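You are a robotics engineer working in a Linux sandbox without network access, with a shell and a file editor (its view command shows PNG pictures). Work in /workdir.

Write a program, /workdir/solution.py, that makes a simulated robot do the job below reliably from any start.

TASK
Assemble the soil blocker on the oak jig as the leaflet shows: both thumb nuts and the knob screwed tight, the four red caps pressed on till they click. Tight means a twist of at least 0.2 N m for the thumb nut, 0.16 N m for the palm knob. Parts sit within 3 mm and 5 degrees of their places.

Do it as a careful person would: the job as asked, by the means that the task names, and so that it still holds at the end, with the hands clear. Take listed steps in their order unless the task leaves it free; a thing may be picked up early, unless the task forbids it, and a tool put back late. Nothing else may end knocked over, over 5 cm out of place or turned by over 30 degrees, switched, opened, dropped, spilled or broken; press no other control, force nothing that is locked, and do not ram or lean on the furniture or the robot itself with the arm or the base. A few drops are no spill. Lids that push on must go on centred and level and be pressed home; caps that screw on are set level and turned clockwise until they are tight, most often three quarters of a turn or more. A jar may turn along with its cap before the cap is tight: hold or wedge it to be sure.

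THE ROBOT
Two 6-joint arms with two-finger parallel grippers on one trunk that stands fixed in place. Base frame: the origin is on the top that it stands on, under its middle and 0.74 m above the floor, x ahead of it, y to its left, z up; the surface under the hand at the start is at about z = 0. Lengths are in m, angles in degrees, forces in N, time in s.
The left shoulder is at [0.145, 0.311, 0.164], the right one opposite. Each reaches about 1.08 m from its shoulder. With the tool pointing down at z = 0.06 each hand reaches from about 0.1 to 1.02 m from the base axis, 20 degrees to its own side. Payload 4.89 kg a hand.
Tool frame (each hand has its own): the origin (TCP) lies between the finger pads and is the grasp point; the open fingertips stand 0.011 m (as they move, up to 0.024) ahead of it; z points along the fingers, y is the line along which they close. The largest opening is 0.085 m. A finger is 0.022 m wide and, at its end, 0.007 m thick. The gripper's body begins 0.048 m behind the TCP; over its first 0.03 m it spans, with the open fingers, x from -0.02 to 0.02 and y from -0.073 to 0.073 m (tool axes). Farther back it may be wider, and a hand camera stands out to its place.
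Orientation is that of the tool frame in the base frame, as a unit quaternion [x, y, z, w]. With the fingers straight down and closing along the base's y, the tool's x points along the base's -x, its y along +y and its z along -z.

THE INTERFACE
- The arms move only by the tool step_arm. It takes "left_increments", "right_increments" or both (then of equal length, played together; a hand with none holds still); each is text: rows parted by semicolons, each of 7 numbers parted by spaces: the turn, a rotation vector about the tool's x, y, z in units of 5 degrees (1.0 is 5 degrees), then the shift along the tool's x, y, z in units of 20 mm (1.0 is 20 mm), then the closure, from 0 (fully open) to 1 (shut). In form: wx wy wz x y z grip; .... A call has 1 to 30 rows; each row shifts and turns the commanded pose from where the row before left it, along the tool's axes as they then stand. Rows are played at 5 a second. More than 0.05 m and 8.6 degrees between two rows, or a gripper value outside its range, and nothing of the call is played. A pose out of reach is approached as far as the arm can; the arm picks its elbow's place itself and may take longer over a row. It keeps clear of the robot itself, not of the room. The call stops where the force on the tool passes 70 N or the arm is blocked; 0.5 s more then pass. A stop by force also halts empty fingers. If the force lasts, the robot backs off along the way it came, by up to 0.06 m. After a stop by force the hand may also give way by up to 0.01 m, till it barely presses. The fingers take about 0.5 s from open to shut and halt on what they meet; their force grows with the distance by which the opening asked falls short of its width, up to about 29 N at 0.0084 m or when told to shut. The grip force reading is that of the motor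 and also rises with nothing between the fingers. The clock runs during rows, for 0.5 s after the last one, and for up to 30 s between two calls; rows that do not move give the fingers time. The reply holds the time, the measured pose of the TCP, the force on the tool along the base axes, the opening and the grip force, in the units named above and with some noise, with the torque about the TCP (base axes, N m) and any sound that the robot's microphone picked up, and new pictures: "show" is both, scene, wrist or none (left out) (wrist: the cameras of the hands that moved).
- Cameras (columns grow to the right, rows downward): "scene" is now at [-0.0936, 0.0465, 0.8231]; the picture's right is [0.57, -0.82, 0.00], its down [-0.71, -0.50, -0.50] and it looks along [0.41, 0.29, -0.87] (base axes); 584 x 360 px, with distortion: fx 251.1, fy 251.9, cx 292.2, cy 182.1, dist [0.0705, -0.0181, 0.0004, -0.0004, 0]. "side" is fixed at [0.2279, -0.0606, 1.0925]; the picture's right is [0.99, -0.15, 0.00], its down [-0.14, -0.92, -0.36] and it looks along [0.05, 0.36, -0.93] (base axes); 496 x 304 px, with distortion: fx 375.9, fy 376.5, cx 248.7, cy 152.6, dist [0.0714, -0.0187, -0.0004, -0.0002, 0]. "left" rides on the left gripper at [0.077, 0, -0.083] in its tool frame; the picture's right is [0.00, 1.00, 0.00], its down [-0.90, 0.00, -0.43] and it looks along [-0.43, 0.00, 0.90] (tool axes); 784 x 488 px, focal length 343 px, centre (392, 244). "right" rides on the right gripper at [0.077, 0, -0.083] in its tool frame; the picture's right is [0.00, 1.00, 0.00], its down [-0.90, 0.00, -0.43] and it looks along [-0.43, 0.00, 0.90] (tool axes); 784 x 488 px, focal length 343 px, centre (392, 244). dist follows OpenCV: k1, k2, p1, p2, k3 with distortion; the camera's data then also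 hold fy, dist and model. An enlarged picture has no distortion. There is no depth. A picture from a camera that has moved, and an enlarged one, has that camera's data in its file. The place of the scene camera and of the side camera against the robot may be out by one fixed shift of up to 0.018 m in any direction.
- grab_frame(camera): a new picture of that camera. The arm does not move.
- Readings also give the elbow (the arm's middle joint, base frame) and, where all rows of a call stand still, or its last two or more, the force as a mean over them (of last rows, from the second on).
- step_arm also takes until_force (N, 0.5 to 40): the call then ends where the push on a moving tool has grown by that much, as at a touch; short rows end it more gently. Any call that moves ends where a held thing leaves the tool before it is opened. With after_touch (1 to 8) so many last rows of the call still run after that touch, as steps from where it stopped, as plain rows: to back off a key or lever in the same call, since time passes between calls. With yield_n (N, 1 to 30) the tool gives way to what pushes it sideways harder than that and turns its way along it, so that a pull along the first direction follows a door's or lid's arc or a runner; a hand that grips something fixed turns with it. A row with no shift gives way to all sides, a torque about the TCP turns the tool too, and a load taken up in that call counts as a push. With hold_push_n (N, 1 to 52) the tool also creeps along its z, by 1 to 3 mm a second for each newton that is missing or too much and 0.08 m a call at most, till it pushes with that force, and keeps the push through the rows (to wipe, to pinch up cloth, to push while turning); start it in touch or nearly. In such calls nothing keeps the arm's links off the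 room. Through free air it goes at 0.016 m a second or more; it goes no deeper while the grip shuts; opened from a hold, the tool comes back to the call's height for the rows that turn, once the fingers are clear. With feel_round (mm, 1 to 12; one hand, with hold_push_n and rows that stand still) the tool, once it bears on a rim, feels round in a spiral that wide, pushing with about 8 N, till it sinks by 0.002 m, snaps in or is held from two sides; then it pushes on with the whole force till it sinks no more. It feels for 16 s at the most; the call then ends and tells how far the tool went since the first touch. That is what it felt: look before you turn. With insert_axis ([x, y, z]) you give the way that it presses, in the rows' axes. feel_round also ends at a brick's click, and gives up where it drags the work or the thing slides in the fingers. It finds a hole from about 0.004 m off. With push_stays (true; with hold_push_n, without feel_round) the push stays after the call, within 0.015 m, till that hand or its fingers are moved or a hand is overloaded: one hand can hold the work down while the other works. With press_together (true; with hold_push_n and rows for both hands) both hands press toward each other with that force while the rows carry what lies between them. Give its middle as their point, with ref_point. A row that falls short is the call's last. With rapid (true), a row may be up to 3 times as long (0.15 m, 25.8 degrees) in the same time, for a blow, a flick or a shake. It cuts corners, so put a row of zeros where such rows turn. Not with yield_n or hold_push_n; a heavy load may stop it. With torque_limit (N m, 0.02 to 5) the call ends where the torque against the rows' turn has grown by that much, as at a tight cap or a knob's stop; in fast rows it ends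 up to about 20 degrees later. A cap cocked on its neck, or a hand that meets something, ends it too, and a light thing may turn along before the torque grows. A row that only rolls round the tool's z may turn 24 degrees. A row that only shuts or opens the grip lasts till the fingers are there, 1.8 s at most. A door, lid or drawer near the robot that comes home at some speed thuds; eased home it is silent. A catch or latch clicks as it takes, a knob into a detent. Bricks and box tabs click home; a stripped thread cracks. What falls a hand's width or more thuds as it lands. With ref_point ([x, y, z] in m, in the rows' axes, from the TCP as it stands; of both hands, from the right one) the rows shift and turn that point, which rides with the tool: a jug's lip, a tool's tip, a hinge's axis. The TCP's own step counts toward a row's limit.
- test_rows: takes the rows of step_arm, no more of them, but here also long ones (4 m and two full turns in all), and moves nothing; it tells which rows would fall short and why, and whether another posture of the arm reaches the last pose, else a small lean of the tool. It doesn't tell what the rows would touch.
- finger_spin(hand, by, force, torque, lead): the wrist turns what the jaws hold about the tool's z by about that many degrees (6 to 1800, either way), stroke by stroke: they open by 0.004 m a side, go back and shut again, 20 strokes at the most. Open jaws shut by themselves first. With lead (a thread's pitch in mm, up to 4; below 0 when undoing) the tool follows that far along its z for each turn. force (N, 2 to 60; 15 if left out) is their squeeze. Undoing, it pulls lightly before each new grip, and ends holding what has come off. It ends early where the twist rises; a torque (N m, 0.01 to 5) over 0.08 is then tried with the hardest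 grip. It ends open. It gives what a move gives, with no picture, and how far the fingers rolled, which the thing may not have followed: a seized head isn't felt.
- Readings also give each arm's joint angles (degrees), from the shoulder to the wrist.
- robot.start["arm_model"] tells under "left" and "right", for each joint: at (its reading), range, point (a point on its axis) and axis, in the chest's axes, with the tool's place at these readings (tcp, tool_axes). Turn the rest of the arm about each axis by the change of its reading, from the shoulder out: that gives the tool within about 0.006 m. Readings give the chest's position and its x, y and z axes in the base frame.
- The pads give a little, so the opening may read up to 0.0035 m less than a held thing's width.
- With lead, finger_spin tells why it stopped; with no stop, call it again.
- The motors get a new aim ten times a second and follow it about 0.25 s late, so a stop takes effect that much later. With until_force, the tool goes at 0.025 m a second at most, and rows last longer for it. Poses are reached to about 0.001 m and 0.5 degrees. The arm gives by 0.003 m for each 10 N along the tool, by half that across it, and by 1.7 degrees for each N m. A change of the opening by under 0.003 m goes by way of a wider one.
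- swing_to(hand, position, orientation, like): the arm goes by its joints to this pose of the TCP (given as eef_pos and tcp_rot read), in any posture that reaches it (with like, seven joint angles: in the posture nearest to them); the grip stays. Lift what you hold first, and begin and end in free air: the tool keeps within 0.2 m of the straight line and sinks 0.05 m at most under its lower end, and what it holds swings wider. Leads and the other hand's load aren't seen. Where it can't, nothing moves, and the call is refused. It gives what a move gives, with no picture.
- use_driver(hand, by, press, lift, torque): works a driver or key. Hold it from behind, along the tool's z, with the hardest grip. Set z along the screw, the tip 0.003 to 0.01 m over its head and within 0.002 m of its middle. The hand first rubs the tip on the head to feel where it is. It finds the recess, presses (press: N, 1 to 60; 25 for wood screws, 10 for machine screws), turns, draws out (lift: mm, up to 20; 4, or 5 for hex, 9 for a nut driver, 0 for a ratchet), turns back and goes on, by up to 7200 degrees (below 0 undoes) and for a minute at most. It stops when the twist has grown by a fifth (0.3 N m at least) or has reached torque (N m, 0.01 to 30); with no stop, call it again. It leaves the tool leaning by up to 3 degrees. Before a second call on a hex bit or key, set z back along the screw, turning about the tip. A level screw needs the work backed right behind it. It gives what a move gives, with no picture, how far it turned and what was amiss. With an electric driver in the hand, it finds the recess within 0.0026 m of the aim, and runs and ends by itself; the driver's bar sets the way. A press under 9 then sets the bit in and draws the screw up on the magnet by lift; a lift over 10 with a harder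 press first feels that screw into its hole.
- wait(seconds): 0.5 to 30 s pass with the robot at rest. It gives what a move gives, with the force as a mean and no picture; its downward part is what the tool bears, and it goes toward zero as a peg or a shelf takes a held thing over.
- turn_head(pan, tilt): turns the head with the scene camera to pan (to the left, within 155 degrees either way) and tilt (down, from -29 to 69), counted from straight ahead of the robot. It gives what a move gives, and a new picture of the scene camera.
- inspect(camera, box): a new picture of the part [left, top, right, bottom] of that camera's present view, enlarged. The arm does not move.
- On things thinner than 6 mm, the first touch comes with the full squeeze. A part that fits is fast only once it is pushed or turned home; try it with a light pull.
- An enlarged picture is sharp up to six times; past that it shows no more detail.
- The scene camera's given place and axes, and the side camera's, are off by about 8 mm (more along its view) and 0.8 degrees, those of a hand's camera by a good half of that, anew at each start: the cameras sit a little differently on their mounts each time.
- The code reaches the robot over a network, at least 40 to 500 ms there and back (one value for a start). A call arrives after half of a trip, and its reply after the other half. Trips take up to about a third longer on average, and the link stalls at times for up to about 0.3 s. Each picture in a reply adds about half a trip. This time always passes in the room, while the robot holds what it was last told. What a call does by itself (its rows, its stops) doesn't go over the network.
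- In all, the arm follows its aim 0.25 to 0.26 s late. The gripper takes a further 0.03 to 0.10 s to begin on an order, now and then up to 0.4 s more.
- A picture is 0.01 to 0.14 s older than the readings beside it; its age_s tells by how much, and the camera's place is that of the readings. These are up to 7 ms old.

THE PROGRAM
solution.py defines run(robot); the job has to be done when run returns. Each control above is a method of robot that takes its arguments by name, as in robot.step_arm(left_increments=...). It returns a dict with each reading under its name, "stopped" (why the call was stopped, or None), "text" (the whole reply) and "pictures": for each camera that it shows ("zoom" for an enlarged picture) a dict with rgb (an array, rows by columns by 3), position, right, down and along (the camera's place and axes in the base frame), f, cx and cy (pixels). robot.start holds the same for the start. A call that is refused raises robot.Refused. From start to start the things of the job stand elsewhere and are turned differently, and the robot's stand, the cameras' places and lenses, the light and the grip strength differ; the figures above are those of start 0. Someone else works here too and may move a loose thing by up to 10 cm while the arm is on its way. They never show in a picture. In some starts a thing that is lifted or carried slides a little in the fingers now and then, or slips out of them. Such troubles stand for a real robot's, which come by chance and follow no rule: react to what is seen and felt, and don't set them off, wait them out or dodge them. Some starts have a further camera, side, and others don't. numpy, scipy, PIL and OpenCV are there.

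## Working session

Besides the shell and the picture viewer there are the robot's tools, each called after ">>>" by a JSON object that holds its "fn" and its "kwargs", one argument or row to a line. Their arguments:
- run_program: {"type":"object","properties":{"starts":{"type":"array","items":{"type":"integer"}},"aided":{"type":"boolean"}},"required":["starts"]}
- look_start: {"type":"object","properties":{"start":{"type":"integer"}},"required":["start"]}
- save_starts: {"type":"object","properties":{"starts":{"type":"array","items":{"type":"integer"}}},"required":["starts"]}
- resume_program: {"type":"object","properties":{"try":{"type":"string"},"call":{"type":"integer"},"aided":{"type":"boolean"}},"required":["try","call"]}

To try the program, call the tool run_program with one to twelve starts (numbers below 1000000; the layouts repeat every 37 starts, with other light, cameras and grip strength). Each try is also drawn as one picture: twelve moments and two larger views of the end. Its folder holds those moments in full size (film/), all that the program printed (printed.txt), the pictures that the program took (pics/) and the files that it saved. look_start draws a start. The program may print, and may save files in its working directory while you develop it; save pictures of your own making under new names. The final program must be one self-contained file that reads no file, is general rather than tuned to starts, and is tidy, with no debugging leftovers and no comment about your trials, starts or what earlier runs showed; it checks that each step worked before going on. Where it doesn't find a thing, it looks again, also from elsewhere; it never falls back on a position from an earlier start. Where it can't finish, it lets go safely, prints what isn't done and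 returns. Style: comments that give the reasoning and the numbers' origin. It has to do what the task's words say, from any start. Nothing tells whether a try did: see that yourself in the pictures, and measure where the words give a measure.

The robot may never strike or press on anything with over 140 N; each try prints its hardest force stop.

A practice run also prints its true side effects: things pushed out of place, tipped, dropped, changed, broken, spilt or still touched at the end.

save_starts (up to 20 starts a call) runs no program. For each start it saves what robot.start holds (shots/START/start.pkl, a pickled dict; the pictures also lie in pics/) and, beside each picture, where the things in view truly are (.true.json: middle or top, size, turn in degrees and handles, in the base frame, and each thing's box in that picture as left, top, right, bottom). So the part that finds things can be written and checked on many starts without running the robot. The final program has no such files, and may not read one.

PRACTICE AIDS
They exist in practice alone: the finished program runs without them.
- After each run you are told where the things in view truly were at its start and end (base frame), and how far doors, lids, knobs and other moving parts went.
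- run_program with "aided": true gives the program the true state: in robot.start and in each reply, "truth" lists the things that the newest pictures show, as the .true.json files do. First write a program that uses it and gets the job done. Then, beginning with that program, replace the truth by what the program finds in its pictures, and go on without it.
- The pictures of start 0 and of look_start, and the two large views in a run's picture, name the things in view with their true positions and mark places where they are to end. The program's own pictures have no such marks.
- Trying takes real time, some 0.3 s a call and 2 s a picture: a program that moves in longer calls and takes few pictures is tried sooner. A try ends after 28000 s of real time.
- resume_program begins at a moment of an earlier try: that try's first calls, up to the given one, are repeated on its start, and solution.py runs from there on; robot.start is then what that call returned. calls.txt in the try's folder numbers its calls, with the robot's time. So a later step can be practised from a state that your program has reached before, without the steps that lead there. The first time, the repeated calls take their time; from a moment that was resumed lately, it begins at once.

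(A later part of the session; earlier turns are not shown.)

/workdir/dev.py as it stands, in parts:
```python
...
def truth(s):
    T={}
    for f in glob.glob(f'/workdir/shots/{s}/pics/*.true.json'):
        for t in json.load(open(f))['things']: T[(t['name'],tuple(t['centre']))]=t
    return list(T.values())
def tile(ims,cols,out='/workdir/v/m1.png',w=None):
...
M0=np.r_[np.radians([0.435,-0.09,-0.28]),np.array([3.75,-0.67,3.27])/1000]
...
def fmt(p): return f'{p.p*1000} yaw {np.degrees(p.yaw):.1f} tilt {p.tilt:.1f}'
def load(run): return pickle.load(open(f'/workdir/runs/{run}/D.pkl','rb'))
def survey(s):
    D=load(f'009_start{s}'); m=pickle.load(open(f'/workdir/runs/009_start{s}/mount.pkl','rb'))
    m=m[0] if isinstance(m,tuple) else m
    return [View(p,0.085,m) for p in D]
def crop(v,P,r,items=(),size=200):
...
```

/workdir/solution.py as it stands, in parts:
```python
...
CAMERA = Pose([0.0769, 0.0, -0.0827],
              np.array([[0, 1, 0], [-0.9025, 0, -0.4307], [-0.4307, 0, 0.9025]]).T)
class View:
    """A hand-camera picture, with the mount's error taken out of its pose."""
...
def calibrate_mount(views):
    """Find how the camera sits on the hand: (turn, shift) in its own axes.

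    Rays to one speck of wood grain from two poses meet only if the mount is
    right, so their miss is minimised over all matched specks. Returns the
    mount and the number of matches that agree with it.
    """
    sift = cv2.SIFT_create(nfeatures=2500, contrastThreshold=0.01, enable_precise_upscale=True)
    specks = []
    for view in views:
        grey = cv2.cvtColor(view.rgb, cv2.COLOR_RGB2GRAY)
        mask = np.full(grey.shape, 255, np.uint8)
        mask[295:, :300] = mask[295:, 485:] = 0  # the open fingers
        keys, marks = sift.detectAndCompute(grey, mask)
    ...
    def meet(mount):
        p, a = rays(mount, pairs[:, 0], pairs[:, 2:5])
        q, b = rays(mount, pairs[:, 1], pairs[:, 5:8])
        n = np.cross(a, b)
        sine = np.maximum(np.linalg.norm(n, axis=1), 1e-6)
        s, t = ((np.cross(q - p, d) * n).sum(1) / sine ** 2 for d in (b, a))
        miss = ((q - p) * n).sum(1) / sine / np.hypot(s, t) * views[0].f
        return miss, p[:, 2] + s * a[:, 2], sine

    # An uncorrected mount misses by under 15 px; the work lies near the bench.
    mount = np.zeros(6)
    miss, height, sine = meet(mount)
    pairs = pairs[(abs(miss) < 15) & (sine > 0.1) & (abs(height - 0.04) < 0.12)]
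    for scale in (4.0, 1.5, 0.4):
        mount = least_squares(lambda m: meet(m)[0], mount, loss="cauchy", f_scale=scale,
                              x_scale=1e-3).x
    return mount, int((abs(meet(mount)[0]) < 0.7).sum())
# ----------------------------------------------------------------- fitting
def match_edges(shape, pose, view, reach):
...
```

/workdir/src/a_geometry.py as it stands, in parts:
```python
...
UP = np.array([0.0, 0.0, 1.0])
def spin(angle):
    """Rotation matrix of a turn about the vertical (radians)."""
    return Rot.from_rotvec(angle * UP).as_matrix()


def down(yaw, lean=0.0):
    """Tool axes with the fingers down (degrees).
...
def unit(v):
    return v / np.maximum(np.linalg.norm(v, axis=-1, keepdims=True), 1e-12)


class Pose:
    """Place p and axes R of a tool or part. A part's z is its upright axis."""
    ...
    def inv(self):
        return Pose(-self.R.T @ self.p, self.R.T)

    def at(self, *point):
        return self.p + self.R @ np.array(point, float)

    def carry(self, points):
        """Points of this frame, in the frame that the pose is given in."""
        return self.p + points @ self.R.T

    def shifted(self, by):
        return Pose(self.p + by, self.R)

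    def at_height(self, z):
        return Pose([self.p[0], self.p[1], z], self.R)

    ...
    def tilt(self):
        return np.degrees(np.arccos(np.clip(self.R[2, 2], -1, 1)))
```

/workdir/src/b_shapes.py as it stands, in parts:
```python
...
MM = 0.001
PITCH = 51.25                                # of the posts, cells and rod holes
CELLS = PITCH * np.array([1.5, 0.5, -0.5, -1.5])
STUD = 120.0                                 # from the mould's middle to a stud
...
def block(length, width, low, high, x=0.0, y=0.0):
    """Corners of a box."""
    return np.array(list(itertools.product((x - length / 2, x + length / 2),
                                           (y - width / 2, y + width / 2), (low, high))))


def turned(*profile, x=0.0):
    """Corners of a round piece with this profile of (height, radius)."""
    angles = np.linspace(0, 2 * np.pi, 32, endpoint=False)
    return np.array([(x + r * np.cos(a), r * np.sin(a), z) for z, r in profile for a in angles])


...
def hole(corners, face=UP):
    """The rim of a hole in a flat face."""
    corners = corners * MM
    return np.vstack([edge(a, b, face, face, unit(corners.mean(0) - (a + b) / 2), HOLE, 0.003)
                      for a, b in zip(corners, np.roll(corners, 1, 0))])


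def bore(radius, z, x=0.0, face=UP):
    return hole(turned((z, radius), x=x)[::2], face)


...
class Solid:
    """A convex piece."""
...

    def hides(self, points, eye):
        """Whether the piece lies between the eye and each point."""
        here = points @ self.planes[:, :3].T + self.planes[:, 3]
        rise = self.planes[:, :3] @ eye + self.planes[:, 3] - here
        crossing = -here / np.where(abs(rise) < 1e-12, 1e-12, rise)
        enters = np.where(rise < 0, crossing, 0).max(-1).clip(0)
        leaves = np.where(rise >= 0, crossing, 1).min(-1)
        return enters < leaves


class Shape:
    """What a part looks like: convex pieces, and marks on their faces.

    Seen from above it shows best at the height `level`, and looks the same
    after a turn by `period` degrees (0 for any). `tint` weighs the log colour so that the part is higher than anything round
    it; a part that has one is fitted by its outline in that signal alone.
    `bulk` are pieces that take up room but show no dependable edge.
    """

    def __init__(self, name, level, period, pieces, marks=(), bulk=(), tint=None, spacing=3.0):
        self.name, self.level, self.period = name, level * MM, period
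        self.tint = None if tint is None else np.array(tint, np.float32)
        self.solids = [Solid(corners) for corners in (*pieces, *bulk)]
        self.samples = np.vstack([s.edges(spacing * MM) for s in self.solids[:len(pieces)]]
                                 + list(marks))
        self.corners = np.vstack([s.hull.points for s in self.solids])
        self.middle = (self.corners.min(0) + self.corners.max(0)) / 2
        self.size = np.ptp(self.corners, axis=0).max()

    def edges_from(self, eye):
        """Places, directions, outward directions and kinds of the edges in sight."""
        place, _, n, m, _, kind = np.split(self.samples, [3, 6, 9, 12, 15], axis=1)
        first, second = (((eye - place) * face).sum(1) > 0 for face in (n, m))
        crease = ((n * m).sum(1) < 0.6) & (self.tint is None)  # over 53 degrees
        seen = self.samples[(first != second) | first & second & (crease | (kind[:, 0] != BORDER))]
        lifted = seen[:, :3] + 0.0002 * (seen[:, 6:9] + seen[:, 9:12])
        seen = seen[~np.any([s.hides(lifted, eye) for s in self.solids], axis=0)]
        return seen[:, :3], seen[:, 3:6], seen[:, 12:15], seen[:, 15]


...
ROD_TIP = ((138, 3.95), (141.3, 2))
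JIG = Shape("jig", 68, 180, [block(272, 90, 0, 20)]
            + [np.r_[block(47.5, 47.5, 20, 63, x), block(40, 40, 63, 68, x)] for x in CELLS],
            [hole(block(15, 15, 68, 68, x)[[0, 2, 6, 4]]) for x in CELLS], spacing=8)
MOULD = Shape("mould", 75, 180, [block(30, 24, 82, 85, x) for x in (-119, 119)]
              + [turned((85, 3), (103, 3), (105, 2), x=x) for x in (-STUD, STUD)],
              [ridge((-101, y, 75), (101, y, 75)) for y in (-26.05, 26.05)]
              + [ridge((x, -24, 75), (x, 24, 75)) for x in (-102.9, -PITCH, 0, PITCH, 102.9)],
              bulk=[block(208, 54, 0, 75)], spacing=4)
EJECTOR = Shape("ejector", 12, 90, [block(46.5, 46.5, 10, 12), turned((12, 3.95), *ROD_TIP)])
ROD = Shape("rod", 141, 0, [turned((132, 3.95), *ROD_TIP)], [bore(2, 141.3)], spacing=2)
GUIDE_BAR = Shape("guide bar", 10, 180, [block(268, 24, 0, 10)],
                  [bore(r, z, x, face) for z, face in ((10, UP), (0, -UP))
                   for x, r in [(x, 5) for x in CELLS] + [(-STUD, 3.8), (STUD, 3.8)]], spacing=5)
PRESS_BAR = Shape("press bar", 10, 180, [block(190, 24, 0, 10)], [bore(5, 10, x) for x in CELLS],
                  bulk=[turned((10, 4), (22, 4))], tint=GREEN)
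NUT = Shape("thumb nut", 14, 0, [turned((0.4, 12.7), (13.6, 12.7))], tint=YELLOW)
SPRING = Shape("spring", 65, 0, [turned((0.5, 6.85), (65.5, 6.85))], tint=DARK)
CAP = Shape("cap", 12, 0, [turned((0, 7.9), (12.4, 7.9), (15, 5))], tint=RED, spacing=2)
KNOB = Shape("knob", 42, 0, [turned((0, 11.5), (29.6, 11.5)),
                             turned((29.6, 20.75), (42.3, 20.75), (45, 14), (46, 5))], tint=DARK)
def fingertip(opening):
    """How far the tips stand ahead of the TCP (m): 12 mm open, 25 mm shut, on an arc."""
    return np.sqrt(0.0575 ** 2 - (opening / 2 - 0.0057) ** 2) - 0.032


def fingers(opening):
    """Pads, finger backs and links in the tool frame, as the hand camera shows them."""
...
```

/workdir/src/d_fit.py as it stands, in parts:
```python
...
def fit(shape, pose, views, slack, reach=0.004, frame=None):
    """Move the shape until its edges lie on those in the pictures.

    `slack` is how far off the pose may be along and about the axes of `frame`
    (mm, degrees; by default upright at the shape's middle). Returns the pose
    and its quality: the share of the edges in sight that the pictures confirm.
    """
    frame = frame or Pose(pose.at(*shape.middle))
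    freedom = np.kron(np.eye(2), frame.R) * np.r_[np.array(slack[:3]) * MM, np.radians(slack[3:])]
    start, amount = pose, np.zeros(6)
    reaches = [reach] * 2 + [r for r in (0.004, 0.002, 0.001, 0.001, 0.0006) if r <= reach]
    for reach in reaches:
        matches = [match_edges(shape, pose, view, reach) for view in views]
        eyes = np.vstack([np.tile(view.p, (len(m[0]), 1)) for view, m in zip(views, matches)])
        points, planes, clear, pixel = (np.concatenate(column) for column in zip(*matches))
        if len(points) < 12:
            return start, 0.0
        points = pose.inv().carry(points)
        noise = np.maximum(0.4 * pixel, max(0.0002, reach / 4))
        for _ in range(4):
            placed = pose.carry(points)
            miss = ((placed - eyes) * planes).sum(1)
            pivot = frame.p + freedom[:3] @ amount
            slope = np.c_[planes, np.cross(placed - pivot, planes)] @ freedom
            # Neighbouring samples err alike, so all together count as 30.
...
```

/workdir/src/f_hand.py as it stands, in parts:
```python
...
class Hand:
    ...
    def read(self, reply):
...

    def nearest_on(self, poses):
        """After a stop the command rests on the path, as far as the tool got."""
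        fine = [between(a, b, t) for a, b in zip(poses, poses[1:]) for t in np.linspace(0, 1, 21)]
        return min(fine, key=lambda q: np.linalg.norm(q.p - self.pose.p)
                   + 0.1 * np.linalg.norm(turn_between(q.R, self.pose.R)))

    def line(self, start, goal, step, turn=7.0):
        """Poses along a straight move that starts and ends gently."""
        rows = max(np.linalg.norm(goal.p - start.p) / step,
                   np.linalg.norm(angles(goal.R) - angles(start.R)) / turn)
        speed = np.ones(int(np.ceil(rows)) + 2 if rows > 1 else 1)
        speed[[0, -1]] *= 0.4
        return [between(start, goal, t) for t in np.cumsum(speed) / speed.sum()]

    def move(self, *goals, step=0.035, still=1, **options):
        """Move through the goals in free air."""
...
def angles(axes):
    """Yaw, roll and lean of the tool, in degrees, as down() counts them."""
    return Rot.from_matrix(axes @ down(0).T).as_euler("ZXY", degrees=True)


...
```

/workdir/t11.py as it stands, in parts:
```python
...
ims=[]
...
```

```bash
cd /workdir; cat > t13.py <<'E'
from dev import *
def jig(h,b=20,c=5): return Shape("jig", h, 180, [block(272, 90, 0, b)]
            + [np.r_[block(47.5, 47.5, b, h-c, x), block(40, 40, h-c, h, x)] for x in CELLS],
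            [hole(block(15, 15, h, h, x)[[0, 2, 6, 4]]) for x in CELLS], spacing=8)
for s in range(6):
    V=survey(s); out=[]
    for h in (65,66,67,68):
        p,q=fit(jig(h),Pose([0.263,0.4695,0],spin(np.pi/2)),V,(4,4,3,0,0,4)); out.append(f'{p.p[2]*1000:.1f}/{q:.2f}')
    T=truth(s); zs=[]
    for name,shape,z in [('four-cell mould',MOULD,0),('ejector',EJECTOR,.006),('push cap',CAP,.008),('spring',SPRING,.008),('guide bar',GUIDE_BAR,.014)]:
        t=[t for t in T if t['name']==name][0]
        p2,q=fit(shape,Pose([*t['centre'][:2],z],spin(np.radians(t['yaw']))),V,(4,4,3,0,0,4)); zs.append(f"{(p2.p[2]-z)*1000:.1f}({t['foot_top_z'][0]})")
    print(s,out,fmt(p),zs)
def ring(n,z,r): a=np.arange(n)*2*np.pi/n+np.pi/n; return np.c_[r*np.cos(a),r*np.sin(a),np.full(n,z)]
D=load('015_start0'); ims=[]
for ro,ri,rb in [(13,12.4,3.5),(13.1,12.4,3.3),(13,12.3,4)]:
    N=Shape("thumb nut",14,30,[np.r_[ring(12,0,ri),ring(12,.6,ro),ring(12,13.4,ro),ring(12,14,ri)]],[hole(ring(12,14,ri)),bore(rb,14)],spacing=3)
    for k,w in [('n_hover',.04),('n_at',.04),('n_grip',.025)]:
        v=View(D[k],w,M0); p,q=max((fit(N,Pose([0.159,0.2245,0.008],spin(np.radians(a))),[v],(4,4,3,1,1,8)) for a in (0,10,20)),key=lambda f:f[1]); print(ro,ri,rb,fmt(p),round(q,2)); ims.append(crop(v,p.at(0,0,.014),.016,[(N,p)],400))
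tile(ims[:3],3)
E
python3 t13.py
```

```text
0 ['0.7/0.71', '-0.4/0.76', '-1.3/0.72', '-2.0/0.70'] [262.5  469.55  -1.96] yaw 90.1 tilt 0.0 ['-0.2(0.0)', '-0.1(0.006)', '-0.0(0.008)', '1.3(0.008)', '0.4(0.014)']
1 ['1.3/0.74', '0.4/0.76', '-0.6/0.74', '-1.4/0.70'] [263.42 469.63  -1.42] yaw 90.0 tilt 0.0 ['0.2(0.0)', '0.2(0.006)', '0.9(0.008)', '1.9(0.008)', '0.8(0.014)']
2 ['1.7/0.73', '0.7/0.77', '-0.2/0.74', '-1.0/0.73'] [262.23 470.57  -0.96] yaw 90.1 tilt 0.0 ['0.8(0.0)', '0.6(0.006)', '1.3(0.008)', '1.0(0.008)', '1.5(0.014)']
3 ['1.5/0.76', '0.6/0.77', '-0.3/0.75', '-1.0/0.71'] [263.06 469.95  -1.03] yaw 90.1 tilt 0.0 ['0.5(0.0)', '0.2(0.006)', '1.1(0.008)', '-0.9(0.008)', '1.1(0.014)']
4 ['1.5/0.77', '0.5/0.78', '-0.5/0.80', '-1.4/0.77'] [262.2  470.44  -1.35] yaw 90.1 tilt 0.0 ['0.4(0.0)', '0.6(0.006)', '0.7(0.008)', '-0.4(0.008)', '0.8(0.014)']
5 ['1.9/0.73', '0.8/0.76', '-0.1/0.72', '-0.8/0.70'] [262.65 470.37  -0.85] yaw 90.1 tilt 0.0 ['0.6(0.0)', '0.6(0.006)', '1.6(0.008)', '2.4(0.008)', '1.3(0.014)']
13 12.4 3.5 [158.3  224.14   8.96] yaw 6.2 tilt 0.1 1.0
13 12.4 3.5 [158.48 224.04   8.48] yaw 8.7 tilt 0.2 1.0
13 12.4 3.5 [157.2  224.9    6.96] yaw 10.4 tilt 0.6 0.89
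13.1 12.4 3.3 [158.25 224.14   8.4 ] yaw 5.7 tilt 0.1 0.97
13.1 12.4 3.3 [158.44 224.     8.37] yaw 6.3 tilt 0.1 0.99
13.1 12.4 3.3 [157.38 224.8    7.16] yaw 8.5 tilt 0.1 0.91
13 12.3 4 [158.33 224.13   9.41] yaw 6.2 tilt 0.1 0.95
13 12.3 4 [158.57 223.98   8.62] yaw 5.4 tilt 0.2 0.87
13 12.3 4 [157.31 224.67   7.05] yaw 0.6 tilt 0.4 0.83
```

View /workdir/v/m1.png

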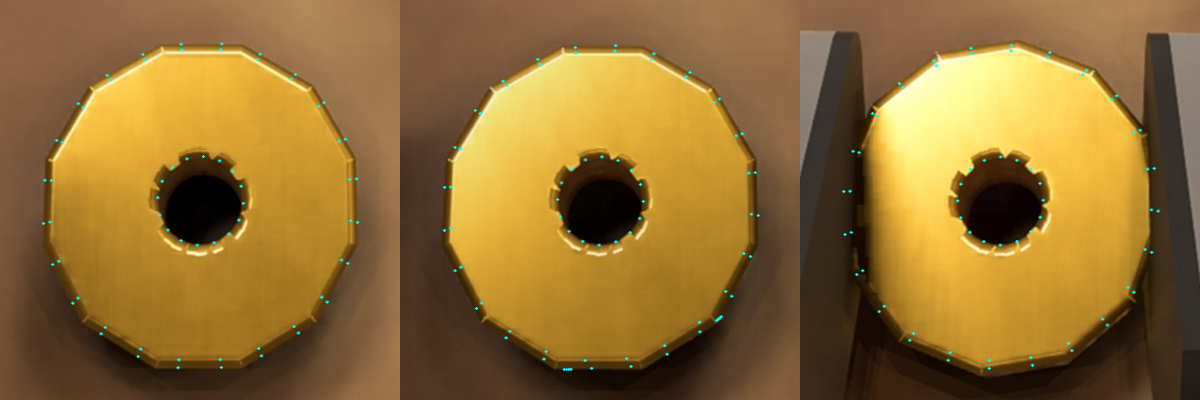

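```bash
cd /workdir; python3 - <<'E'
s=open('src/c_camera.py').read()
s=s.replace('''    mount and the number of matches that agree with it.''','''    mount and the places of the specks that agree with it.''')
s=s.replace('''        return miss, p[:, 2] + s * a[:, 2], sine
''','''        return miss, p + s[:, None] * a, sine
''').replace('''    miss, height, sine = meet(mount)
    pairs = pairs[(abs(miss) < 15) & (sine > 0.1) & (abs(height - 0.04) < 0.12)]''','''    miss, points, sine = meet(mount)
    pairs = pairs[(abs(miss) < 15) & (sine > 0.1) & (abs(points[:, 2] - 0.1) < 0.18)]''').replace('''    return mount, int((abs(meet(mount)[0]) < 0.7).sum())
''','''    miss, points, _ = meet(mount)
    return mount, points[abs(miss) < 0.7]


''')
open('src/c_camera.py','w').write(s)
E
cat > t14.py <<'E'
from dev import *
ims=[]
for s in range(6):
    V=survey(s); m,P=calibrate_mount(V); 
    near=P[abs(P[:,2])<0.004]; print(s,np.degrees(m[:3]),m[3:]*1000,len(P),np.median(near[:,2])*1000, near[:,0].max())
    im=np.full((500,500,3),255,np.uint8)
    for g in range(-2,9): cv2.line(im,(0,int((0.85-g/10)*500)),(500,int((0.85-g/10)*500)),(220,220,220)); cv2.line(im,(int((0.8-g/10)*500),0),(int((0.8-g/10)*500),500),(220,220,220)); cv2.putText(im,f'{g/10}',(0,int((0.85-g/10)*500)),0,.35,(0,0,0)); cv2.putText(im,f'{g/10}',(int((0.8-g/10)*500),495),0,.35,(0,0,0))
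    for p in P[np.argsort(P[:,2])]:
        c=(170,170,170) if p[2]<0.004 else (0,200,0) if p[2]<0.03 else (0,0,255) if p[2]<0.08 else (255,0,255) if p[2]<.15 else (255,0,0)
        cv2.circle(im,(int((0.8-p[1])*500),int((0.85-p[0])*500)),2,c,-1)
    ims.append(im)
tile(ims,3)
E
python3 t14.py
```

```text
0 [ 0.42 -0.06 -0.29] [ 3.6  -0.81  3.34] 852 0.3119719930477771 0.726438673950581
1 [-0.36 -0.1  -0.1 ] [-1.78 -3.    1.74] 766 0.8181379009438161 0.7387074887589737
2 [ 0.26 -0.36 -0.26] [ 7.57 -5.38 -0.36] 847 1.0835034280106126 0.6993701189534827
3 [-0.02 -0.04 -0.27] [ 1.1   3.74 -9.08] 700 0.9709000160295356 0.7270594031738953
4 [ 0.08 -0.34  0.18] [ 0.73  0.51 -8.77] 631 0.8920163194536812 0.7086839017430874
5 [-0.44 -0.11  0.1 ] [ 1.21 -4.15 -0.9 ] 883 1.4431610829473418 0.7227400311935764
```

View /workdir/v/m1.png

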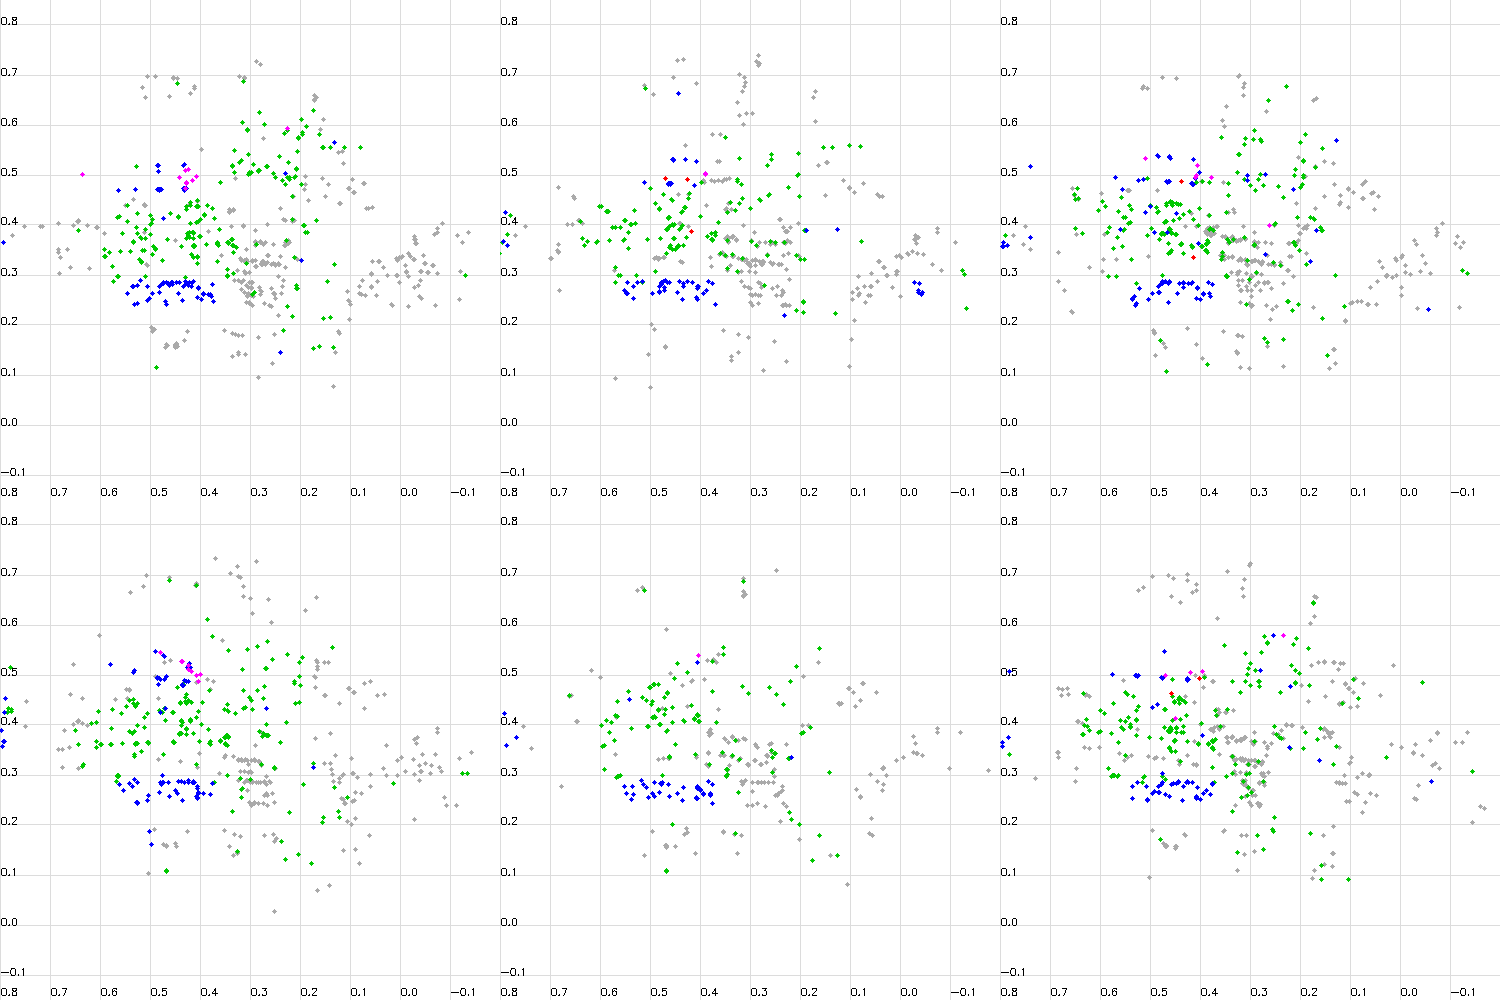

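```bash
cd /workdir; python3 - <<'E'
from dev import *
ims=[]
def proj(c,P):
    d=(P-np.array(c['position']))@np.array([c['right'],c['down'],c['along']]).T
    K=np.array([[c['f'],0,c['cx']],[0,c.get('fy',c['f']),c['cy']],[0,0,1]])
    return cv2.projectPoints(d,np.zeros(3),np.zeros(3),K,np.array(c.get('dist',[0]*5),float))[0][:,0]
W=np.array([[.53,.19,0],[.53,-.2,0],[.66,-.2,.27],[.66,.19,.27],[.53,.19,0],[.74,.19,0],[.74,.7,0]])
for s in (0,3,7,11,14,18):
    d=pickle.load(open(f'shots/{s}/start.pkl','rb'))['pictures']
    c=d['scene']; im=cv2.resize(c['rgb'],None,fx=2,fy=2)
    cv2.polylines(im,[(proj(c,W)*2).astype(np.int32)],False,(0,255,255),1); ims.append(im[:480,450:1130])
tile(ims,3,w=520)
E
```

```text
(no output)
```

View /workdir/v/m1.png

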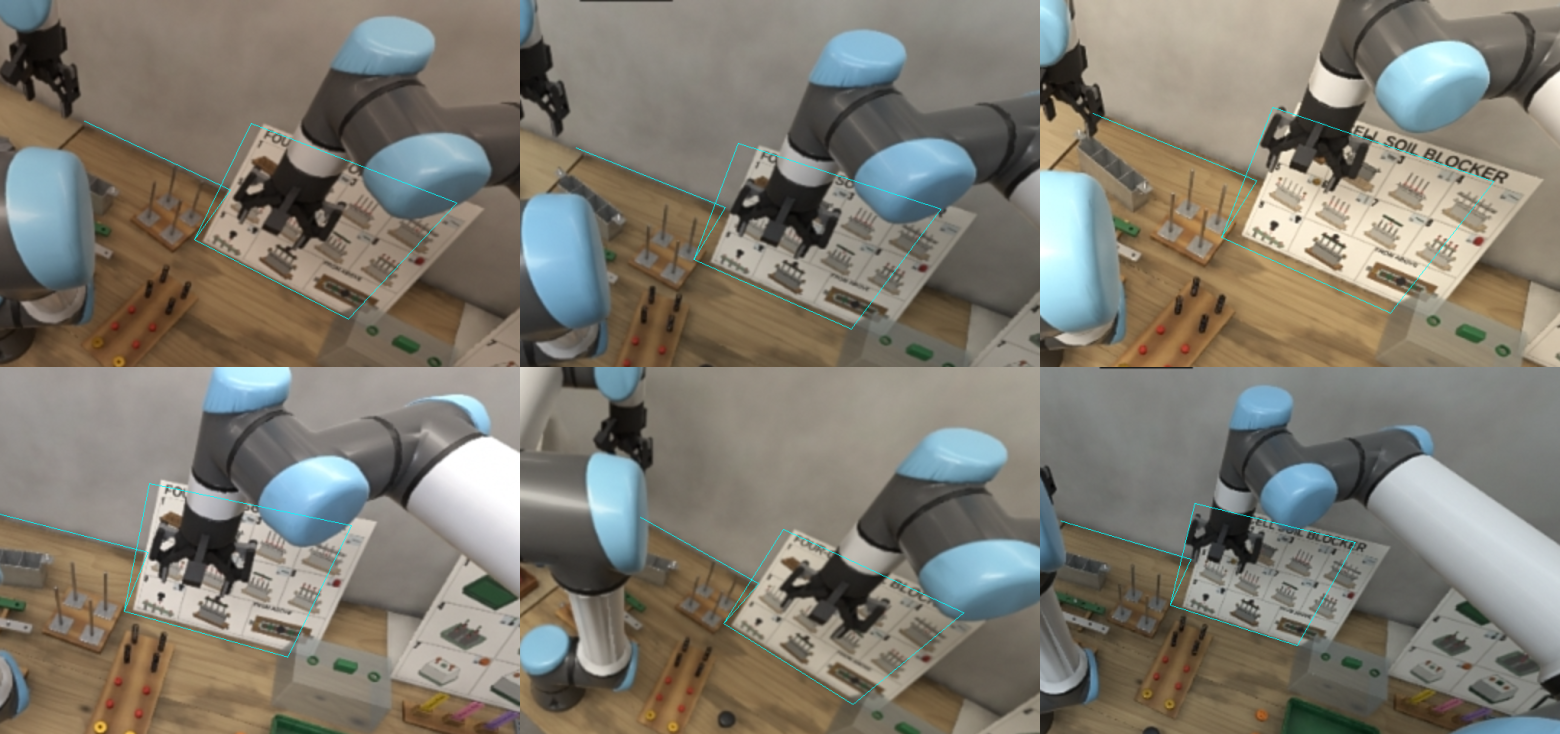

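```bash
cd /workdir; python3 - <<'E'
s=open('src/b_shapes.py').read()
a=s.index('    def hides(self, points, eye):\n        """Whether the piece'); b=s.index('class Shape')
s=s[:a]+'''    def cut(self, points, ways, margin=0.0):
        """Where the lines from the points along `ways` enter and leave the piece."""
        here = points @ self.planes[:, :3].T + self.planes[:, 3] - margin
        rise = ways @ self.planes[:, :3].T
        crossing = -here / np.where(abs(rise) < 1e-12, 1e-12, rise)
        return (np.where(rise < -1e-12, crossing, -np.inf).max(-1),
                np.where(rise < -1e-12, np.inf, crossing).min(-1))

    def hides(self, points, eye):
        """Whether the piece lies between the eye and each point."""
        enters, leaves = self.cut(points, eye - points)
        return np.maximum(enters, 0) < np.minimum(leaves, 1)


'''+s[b:]
s=s.replace('''turned((12, 3.95), *ROD_TIP)])''','''turned((12, 3.95), *ROD_TIP)],
                bulk=[block(12, 12, 0, 10)])''')
open('src/b_shapes.py','w').write(s)
s=open('src/d_fit.py').read()
s=s.replace("return start, 0.0","return start, np.nan").replace('''    edges in sight that the pictures confirm.''','''    edges in sight that the pictures confirm, or nan if it is out of sight.''')
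open('src/d_fit.py','w').write(s)
s=open('src/f_hand.py').read()
s=s.replace('''            self.aim = self.nearest_on(aims) if self.stopped else aims[-1]
''','''            self.aim = self.command_left(aims) if self.stopped else aims[-1]
''').replace('''    def nearest_on(self, poses):
        """After a stop the command rests on the path, as far as the tool got."""
''','''    def command_left(self, poses):
        """A stop by torque leaves the command at the measured pose; any other
        leaves it on the path, as far as the tool got."""
        if "torque" in self.stopped:
            return self.pose
''').replace('''    def move(self, *goals, step=0.035):
        """Move through the goals in free air."""
        poses = []
        for goal in goals:
            poses += line(poses[-1] if poses else self.aim, goal, step)
        self.play''','''    def move(self, goal, step=0.035):
        self.follow(line(self.aim, goal, step))

    def follow(self, poses):
        """Go through the poses in free air."""
        goal = poses[-1]
        self.play''')
open('src/f_hand.py','w').write(s)
E
cat > src/g_parts.py <<'E'
# ------------------------------------------------------------------- parts
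@dataclass(eq=False)
class Part:
    """How a kind of part is handled. Heights are of its foot over the bench, in m."""
    shape: Shape
    count: int
    rest: float               # on its stand
    gates: tuple              # where it meets the tips or the rim that it has to pass
    seat: float               # in the finished blocker
    width: float              # between the pads
    opening: float            # of the fingers, to go round it
    release: float            # of the fingers, to leave it among the rods
    spots: tuple              # where the pads may hold it, best first
    sink: float               # how far the pads reach below that spot
    lean: float               # of the tool against its axis, by choice
    lies: tuple = ()          # tilts at which it can also come to rest (degrees)
    reversible: bool = False  # the same upside down
    thread: float = 0.0       # how far it screws down from where it first rests
    pitch: float = 0.0
    tight: float = 0.0        # the twist that the task asks for (N m)


RIM, STUD_TIP, ROD_TOP = 0.095, 0.125, 0.1995
# In the leaflet's order. A lean of 25 degrees has the camera looking straight
# down; 45 keeps the hand clear of the rod next to a nut. The guide bar is held
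# off its middle so that the camera passes beyond the last rod.
PARTS = [
    Part(MOULD, 1, rest=0.0, gates=(0.066,), seat=0.020, width=0.054, opening=0.085, release=0.075,
         spots=((0, 0, 0.064),), sink=0.011, lean=10),
    Part(EJECTOR, 4, rest=0.006, gates=(RIM - 0.010,), seat=0.058, width=0.008, opening=0.036, release=0.026,
         spots=((0, 0, 0.123), (0, 0, 0.075)), sink=0.014, lean=25, lies=(98.7,)),
    Part(GUIDE_BAR, 1, rest=0.014, gates=(ROD_TOP, STUD_TIP), seat=0.105, width=0.024, opening=0.034,
         release=0.032, spots=((-PITCH * MM, 0, 0.005),), sink=0.0035, lean=0, reversible=True),
    Part(NUT, 2, rest=0.008, gates=(STUD_TIP,), seat=0.115, width=0.025, opening=0.04, release=0.033,
         spots=((0, 0, 0.007),), sink=0.005, lean=45, lies=(90,), reversible=True,
         thread=0.006, pitch=0.001, tight=0.2),
    Part(SPRING, 4, rest=0.008, gates=(ROD_TOP,), seat=0.115, width=0.0143, opening=0.03, release=0.026,
         spots=((0, 0, 0.05),), sink=0.014, lean=25, lies=(90,), reversible=True),
    Part(PRESS_BAR, 1, rest=0.014, gates=(ROD_TOP,), seat=0.180, width=0.024, opening=0.034, release=0.034,
         spots=((0, 0, 0.005),), sink=0.0035, lean=10),
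    Part(CAP, 4, rest=0.008, gates=(ROD_TOP,), seat=0.191, width=0.0157, opening=0.03, release=0.023,
         spots=((0, 0, 0.007),), sink=0.0045, lean=25, lies=(90, 180)),
    Part(KNOB, 1, rest=0.0, gates=(0.202,), seat=0.190, width=0.0415, opening=0.06, release=0.052,
         spots=((0, 0, 0.036),), sink=0.009, lean=25, lies=(73, 90, 180),
         thread=0.0077, pitch=0.00125, tight=0.16),
]


def lying(shape, tilt, floor):
    """The shape's pose when it rests on a level floor at this tilt."""
    pose = Pose([0, 0, 0], Rot.from_euler("x", tilt, degrees=True).as_matrix())
    return pose.at_height(floor - pose.carry(shape.corners)[:, 2].min())


def twins(shape, pose, step=15, reversible=False):
    """The poses in which the shape is the same as at `pose`."""
    over = Pose(2 * shape.middle * UP, np.diag([1, -1, -1]))
    for pose in [pose, pose @ over][:1 + reversible]:
        first = 0.0
        if not shape.period:  # count from where its y is level, or along the base's y
            first = np.arctan2(pose.R[2, 1], pose.R[2, 0]) if 10 < pose.tilt < 170 else -pose.yaw
        for turn in np.radians(np.arange(0, 360, shape.period or step)):
            yield pose @ Pose([0, 0, 0], spin(first + turn))


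E
cat > src/h_plan.py <<'E'
# ---------------------------------------------------------------- planning
ARM_BASE = np.array([0.06, 0.42, 0.164])  # where the first two joints' axes meet
WALL = 0.74                               # behind the bench
# The leaflet's easel leans on the wall at the back right of the work.
EASEL = Solid(np.r_[block(205, 440, 0, 0, 637, -35), block(90, 440, 290, 290, 695, -35)]).skin(0.015)


def wrist_joints(tool):
    """Middles of the wrist's housings, or None where the arm is not to go.

    The lengths are those of robot.start["arm_model"].
    """
    wrist = tool.at(0, 0, -0.242)
    x, y, _ = wrist - ARM_BASE
    heading = np.arctan2(y, x) + np.arcsin(0.134 / max(np.hypot(x, y), 0.134))
    left = spin(heading)[:, 1]
    across = np.cross(tool.R[:, 2], left)
    link = unit(across)
    roll = np.arctan2(np.cross(link, tool.R[:, 0]) @ tool.R[:, 2], -link @ tool.R[:, 0])
    joints = np.array([wrist, wrist - 0.1 * link, wrist - 0.1 * link + 0.127 * left])
    # Past a heading of 51 degrees the shoulder's housing meets the blocker.
    # The last joint ends at 175 degrees, the arm at 0.82 m, and the wrist
    # loses a freedom where the tool points across the arm.
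    if (np.degrees(heading) < 46.5 and np.degrees(abs(roll)) < 165 and np.linalg.norm(across) > 0.4
            and np.linalg.norm(joints[2] - ARM_BASE) < 0.78 and joints[:, 0].max() < WALL - 0.07):
        return joints
    return None


class Room:
    """What the hand has to stay clear of, as points on its surfaces."""

    def __init__(self, things):
        self.points = np.vstack([EASEL] + [thing.pose.carry(thing.shape.skin) for thing in things])

    def lift(self, tool, opening, margin, floor, load=None):
        """How far the hand must rise from `tool` to be over the floor, and by
        `margin` over or beside all else. Where it need not, it can come
        straight down to that pose."""
        joints = wrist_joints(tool)
        if joints is None:
            return np.inf
        reach = np.maximum((0.06 + margin) ** 2 - cdist(self.points[:, :2], joints[:, :2], "sqeuclidean"), 0)
        needs = [floor + 0.06 - joints[:, 2].min(),
                 (self.points[:, 2:] + np.sqrt(reach) - joints[:, 2])[reach > 0].max(initial=-1)]
        pieces = [(tool, piece) for piece in fingers(round(opening, 3)) + HAND_BODY]
        pieces += [(tool @ load.pose, piece) for piece in load.shape.solids] if load else []
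        for pose, piece in pieces:
            corners = pose.carry(piece.hull.points)
            if corners[:, 0].max() > WALL - 0.01:
                return np.inf
            low, high = corners.min(0) - margin, corners.max(0) + margin
            near = self.points[((self.points[:, :2] > low[:2]) & (self.points[:, :2] < high[:2])).all(1)]
            enters, leaves = piece.cut(pose.inv().carry(near), pose.R[2], margin)
            needs += [floor - corners[:, 2].min(), -enters[enters < leaves].min(initial=1)]
        return max(needs)

    def squeeze(self, tool, opening, floor):
        """The cost of the nearness of things to the hand; infinite under 1 mm."""
        if self.lift(tool, opening, 0.001, floor) > 0:
            return np.inf
        return next((cost for margin, cost in ((0.005, 0), (0.003, 4))
                     if self.lift(tool, opening, margin, floor) <= 0), 12)

    def route(self, stops, opening, floor, load):
        """Tool poses through the stops and over all things between; None if the arm can't."""
        poses = stops[:1] + [pose for a, b in zip(stops, stops[1:])
                             for pose in line(a, b.at_height(a.p[2]), step=0.025)]
        needs = np.array([pose.p[2] + self.lift(pose, opening, 0.015, floor, load) for pose in poses])
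        if needs.max() > 0.5:
            return None
        # A part is carried no higher than it has to be, climbing 30 mm a row.
        needs = np.maximum(needs, min(stops[0].p[2], stops[-1].p[2]))
        apart = abs(np.subtract.outer(*[np.arange(len(poses))] * 2))
        heights = (needs - 0.03 * np.maximum(apart - 1, 0)).max(1)
        poses = [pose.at_height(z) for pose, z in zip(poses, heights)]
        return line(stops[0], poses[0], step=0.025) + poses[1:] + line(poses[-1], stops[-1], step=0.025)


def grip_pose(spot, axes, width, sink):
    """Tool pose with `spot` between the pads, whose lowest corner is `sink` below it."""
    downward = unit(-axes[2] * [1, 0, 1])  # in the plane of the pads
    # At a lean the pads' corner goes under the spot; they are 22 mm wide.
    across = 0.011 * np.clip(2 * downward[0], -1, 1)
    sink -= (0.011 - abs(across)) * abs(downward[0])
    return Pose(spot + axes @ (sink * downward - [across, 0, fingertip(width)]), axes)


@dataclass
class Grip:
    tool: Pose  # where the hand shuts
    held: Pose  # the part in the tool frame, once the pads have squared it up
    spot: tuple


def cheapest(options, extra):
    """Of (cost, option) pairs the best, with its cost. extra(option) adds a
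    cost that is slow to work out, so it is asked for only where it matters."""
    best, least = None, np.inf
    for cost, option in sorted(options, key=lambda pair: pair[0]):
        if cost >= least:
            break
        cost += extra(option)
        if cost < least:
            best, least = option, cost
    return best, least


def awkwardness(axes, most_lean=62):
    """The cost of a tool's attitude. Past these leans its camera or its body
    is lower than the fingertips."""
    yaw, roll, lean = angles(axes)
    if abs(roll) > 32 or not -48 < lean < most_lean:
        return np.inf
    return 0.1 * abs(yaw) + abs(roll) + 0.5 * max(abs(lean) - 45, 0)


def choose_seat(part, held, seats, things, floor, reaches):
    """The best of the seats and their twins for a part held like this, and its cost."""
    room = Room(things)

    def trouble(seat):
        tool = seat @ held.inv()
        cost = room.squeeze(tool, part.release, floor)
        return cost if cost < np.inf and reaches(tool.shifted(0.08 * UP), tool) else np.inf

    return cheapest([(awkwardness(twin.R @ held.R.T, most_lean=95), twin)
                     for seat in seats for twin in twins(part.shape, seat, step=10)], trouble)


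def choose_grip(part, thing, seats, things, bench, reaches):
    """The best way to take hold of the thing from which it can go to one of the seats."""
    floor = thing.corners[:, 2].min()
    others = [other for other in things if other is not thing]
    room, options, onward = Room(things), [], {}
    leans = {part.lean, *range(-135, 136, 15)}
    # A bar that lies close by the mould needs the knuckles rolled away from it.
    rolls = (0, 6, -6, 12, -12) if part.shape.period == 180 else (0,)
    for twin in twins(part.shape, thing.pose, reversible=part.reversible):
        for (rank, spot), lean, roll in itertools.product(enumerate(part.spots), leans, rolls):
            axes, point = twin.R @ down(0, lean), twin.at(*spot)
            turn = Rot.from_rotvec(np.radians(roll) * twin.R[:, 0]).as_matrix()
            cost = awkwardness(turn @ axes) + 0.5 * abs(lean - part.lean) + 15 * rank
            if cost < np.inf:
                # The fingertips stay 1.5 mm over what the thing rests on.
                dip = abs((turn @ axes)[2, 1]) * (part.opening / 2 + 0.008)
                tool = grip_pose(point, axes, part.width, min(part.sink, point[2] - floor - 0.0015 - dip))
                options.append((cost, (Grip(tool.turned(point, turn), tool.inv() @ twin, spot), lean)))

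    def trouble(option):
        grip, lean = option
        if onward.get((grip.spot, lean)) == np.inf:
            return np.inf
        cost = room.squeeze(grip.tool, part.opening, floor)
        if cost < np.inf and (grip.spot, lean) not in onward:
            onward[grip.spot, lean] = choose_seat(part, grip.held, seats, others, bench, reaches)[1]
        if cost == np.inf or not reaches(grip.tool.shifted(0.08 * UP), grip.tool):
            return np.inf
        return cost + onward[grip.spot, lean]

    best, _ = cheapest(options, trouble)
    return best and best[0]


def vantage(point, distance, yaw, lean):
    """Tool pose that has the point just above the picture's middle, clear of the fingers."""
    axes = down(yaw, lean)
    return Pose(point - axes @ CAMERA.at(0, -0.05 * distance, distance), axes)


E
cat > t15.py <<'E'
from dev import *
NAMES={'four-cell mould':0,'ejector':1,'guide bar':2,'thumb nut':3,'spring':4,'press bar':5,'push cap':6,'palm knob':7}
J=Pose([.2627,.47,0],spin(np.pi/2))
def seats(part):
    xs={4:CELLS,2:[STUD,-STUD],1:[0]}[part.count]
    return [J@Pose([x*MM,0,part.seat]) for x in xs]
def layout(s):
    L={p:[] for p in PARTS}
    for t in truth(s):
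        if t['name'] in NAMES:
            p=PARTS[NAMES[t['name']]]; L[p].append(Thing(p.shape,Pose([*t['centre'][:2],p.rest],spin(np.radians(t['yaw'])))))
    return L
if __name__=='__main__':
  for s in map(int,sys.argv[1:]):
    L=layout(s); fixed=[Thing(JIG,J)]; out=[]; t0=time.time()
    for part in PARTS:
        row=[]
        for seat in seats(part):
            if L[part]:
                th=L[part][0]; things=fixed+[t for l in L.values() for t in l]
                g=choose_grip(part,th,[seat],things,0,lambda *a:True)
                L[part].pop(0)
                if g is None: row.append('NONE')
                else:
                    things.remove(th); st,c=choose_seat(part,g.held,[seat],things,0,lambda *a:True); T=st@g.held.inv()
                    r=Room(things).route([g.tool,T.shifted(UP*(part.gates[0]-part.seat+.02))],part.width,0.055,Thing(part.shape,g.held))
                    a=angles(g.tool.R).round().astype(int)
                    row.append(f"{a[0]},{a[1]},{a[2]}/{Room(things+[th]).squeeze(g.tool,part.opening,part.rest)}>{angles(T.R)[0]:.0f}/{Room(things).squeeze(T,part.release,0)}"+('' if r else '!'))
            fixed.append(Thing(part.shape,seat))
        out.append(part.shape.name[:3]+' '+' '.join(row))
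    print(s,f'{time.time()-t0:.0f}s',' | '.join(out))
E
python3 t15.py 0 1 2 3 4 5 6 7 8 9
```

```text
0 21s mou -89,0,10/0>-90/0 | eje -10,0,25/0>-0/0 80,0,25/0>-0/0 -10,0,25/0>-0/0 80,0,25/0>-0/0 | gui -85,-6,0/4>90/4 | thu 0,0,45/0>-0/4 | spr 0,0,25/0>-0/4 0,0,25/0>-0/4 0,0,25/0>-0/4 0,0,25/0>-20/0 | pre -85,0,10/0>-90/0 | cap 0,0,25/0>-10/4 0,0,25/0>-50/4 0,0,25/0>-80/4 0,0,25/0>-0/4 | kno 
1 19s mou 85,0,10/0>-90/0 | eje 5,0,25/0>-0/0 5,0,25/0>-0/0 5,0,25/0>-0/0 5,0,15/0>-0/0 | gui 92,0,0/0>90/4 | thu 0,0,45/0>-0/4 | spr 0,0,25/0>-0/4 0,0,25/0>-0/4 0,0,25/0>-0/4 0,0,25/0>-20/0 | pre -88,0,10/0>-90/0 | cap 0,0,25/0>-10/4 0,0,25/0>-50/4 0,0,25/0>-80/4 0,0,25/0>-0/4 | kno 
2 19s mou 85,0,10/0>-90/0 | eje 0,0,25/0>-0/0 0,0,15/0>-0/0 0,0,25/0>-0/0 90,0,25/0>-0/0 | gui 84,0,0/0>90/4 | thu 0,0,45/0>-0/4 | spr 0,0,25/0>-0/4 0,0,25/0>-0/4 0,0,25/0>-0/4 0,0,25/0>-20/0 | pre 84,0,10/0>-90/0 | cap 0,0,25/0>-10/4 0,0,25/0>-50/4 0,0,25/0>-80/4 0,0,25/0>-0/4 | kno 
3 19s mou 74,0,10/0>-90/0 | eje -4,0,25/0>-0/0 -4,0,25/0>-0/0 -4,0,25/0>-0/0 -4,0,25/0>-0/0 | gui -88,0,0/0>90/4 | thu 0,0,45/0>-0/4 | spr 0,0,25/0>-0/4 0,0,25/0>-0/4 0,0,25/0>-0/4 0,0,25/0>-20/0 | pre -88,0,10/0>-90/0 | cap 0,0,25/0>-10/4 0,0,25/0>-50/4 0,0,25/0>-80/4 0,0,25/0>-0/4 | kno 
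4 18s mou 89,0,10/0>-90/0 | eje 0,0,25/0>-0/0 0,0,25/0>-0/0 0,0,25/0>-0/0 0,0,25/0>-0/0 | gui 99,0,0/0>90/4 | thu 0,0,45/0>-0/4 | spr 0,0,25/0>-0/4 0,0,25/0>-0/4 0,0,25/0>-0/4 0,0,25/0>-20/0 | pre -81,0,10/0>-90/0 | cap 0,0,25/0>-10/4 0,0,25/0>-50/4 0,0,25/0>-80/4 0,0,25/0>-0/4 | kno 
5 18s mou 86,0,10/0>-90/0 | eje -2,0,25/0>-0/0 -2,0,15/0>-0/0 -2,0,25/0>-0/0 88,0,25/0>-0/0 | gui 84,0,0/0>90/4 | thu 0,0,45/0>-0/4 | spr 0,0,25/0>-0/4 0,0,25/0>-0/4 0,0,25/0>-0/4 0,0,25/0>-20/0 | pre 84,0,10/0>-90/0 | cap 0,0,25/0>-10/4 0,0,25/0>-50/4 0,0,25/0>-80/4 0,0,25/0>-0/4 | kno 
6 18s mou -86,0,10/0>-90/0 | eje 6,0,25/0>-0/0 6,0,15/0>-0/0 6,0,25/0>-0/0 96,0,25/0>-0/0 | gui 95,0,0/0>90/4 | thu 0,0,45/0>-0/4 | spr 0,0,25/0>-0/4 0,0,25/0>-0/4 0,0,25/0>-0/4 0,0,25/0>-20/0 | pre -85,0,10/0>-90/0 | cap 0,0,25/0>-10/4 0,0,25/0>-50/4 0,0,25/0>-80/4 0,0,25/0>-0/4 | kno 
7 20s mou 74,0,10/0>-90/0 | eje -3,0,25/0>-0/0 -3,0,25/0>-0/0 -3,0,25/0>-0/0 -3,0,25/0>-0/0 | gui -90,0,0/0>90/4 | thu 0,0,45/0>-0/4 | spr 0,0,25/0>-0/4 0,0,25/0>-0/4 0,0,25/0>-0/4 0,0,25/0>-20/0 | pre -90,0,10/0>-90/0 | cap 0,0,25/0>-10/4 0,0,25/0>-50/4 0,0,25/0>-80/4 0,0,25/0>-0/4 | kno 
8 18s mou -87,0,10/0>-90/0 | eje -4,0,25/0>-0/0 -4,0,25/0>-0/0 -4,0,25/0>-0/0 -4,0,25/0>-0/0 | gui 90,6,0/4>90/4 | thu 0,0,45/0>-0/4 | spr 0,0,25/0>-0/4 0,0,25/0>-0/4 30,0,25/0>-0/4 30,0,25/0>-20/0 | pre -90,0,10/0>-90/0 | cap 0,0,25/0>-10/4 0,0,25/0>-50/4 0,0,25/0>-80/4 0,0,25/0>-0/4 | kno 
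9 19s mou 78,0,10/0>-90/0 | eje -6,0,25/0>-0/0 -6,0,15/0>-0/0 -6,0,25/0>-0/0 84,0,25/0>-0/0 | gui -87,0,0/0>90/4 | thu 0,0,45/0>-0/4 | spr 0,0,25/0>-0/4 0,0,25/0>-0/4 0,0,25/0>-0/4 0,0,25/0>-20/0 | pre -87,0,10/0>-90/0 | cap 0,0,25/0>-10/4 0,0,25/0>-50/4 0,0,25/0>-80/4 0,0,25/0>-0/4 | kno 
```

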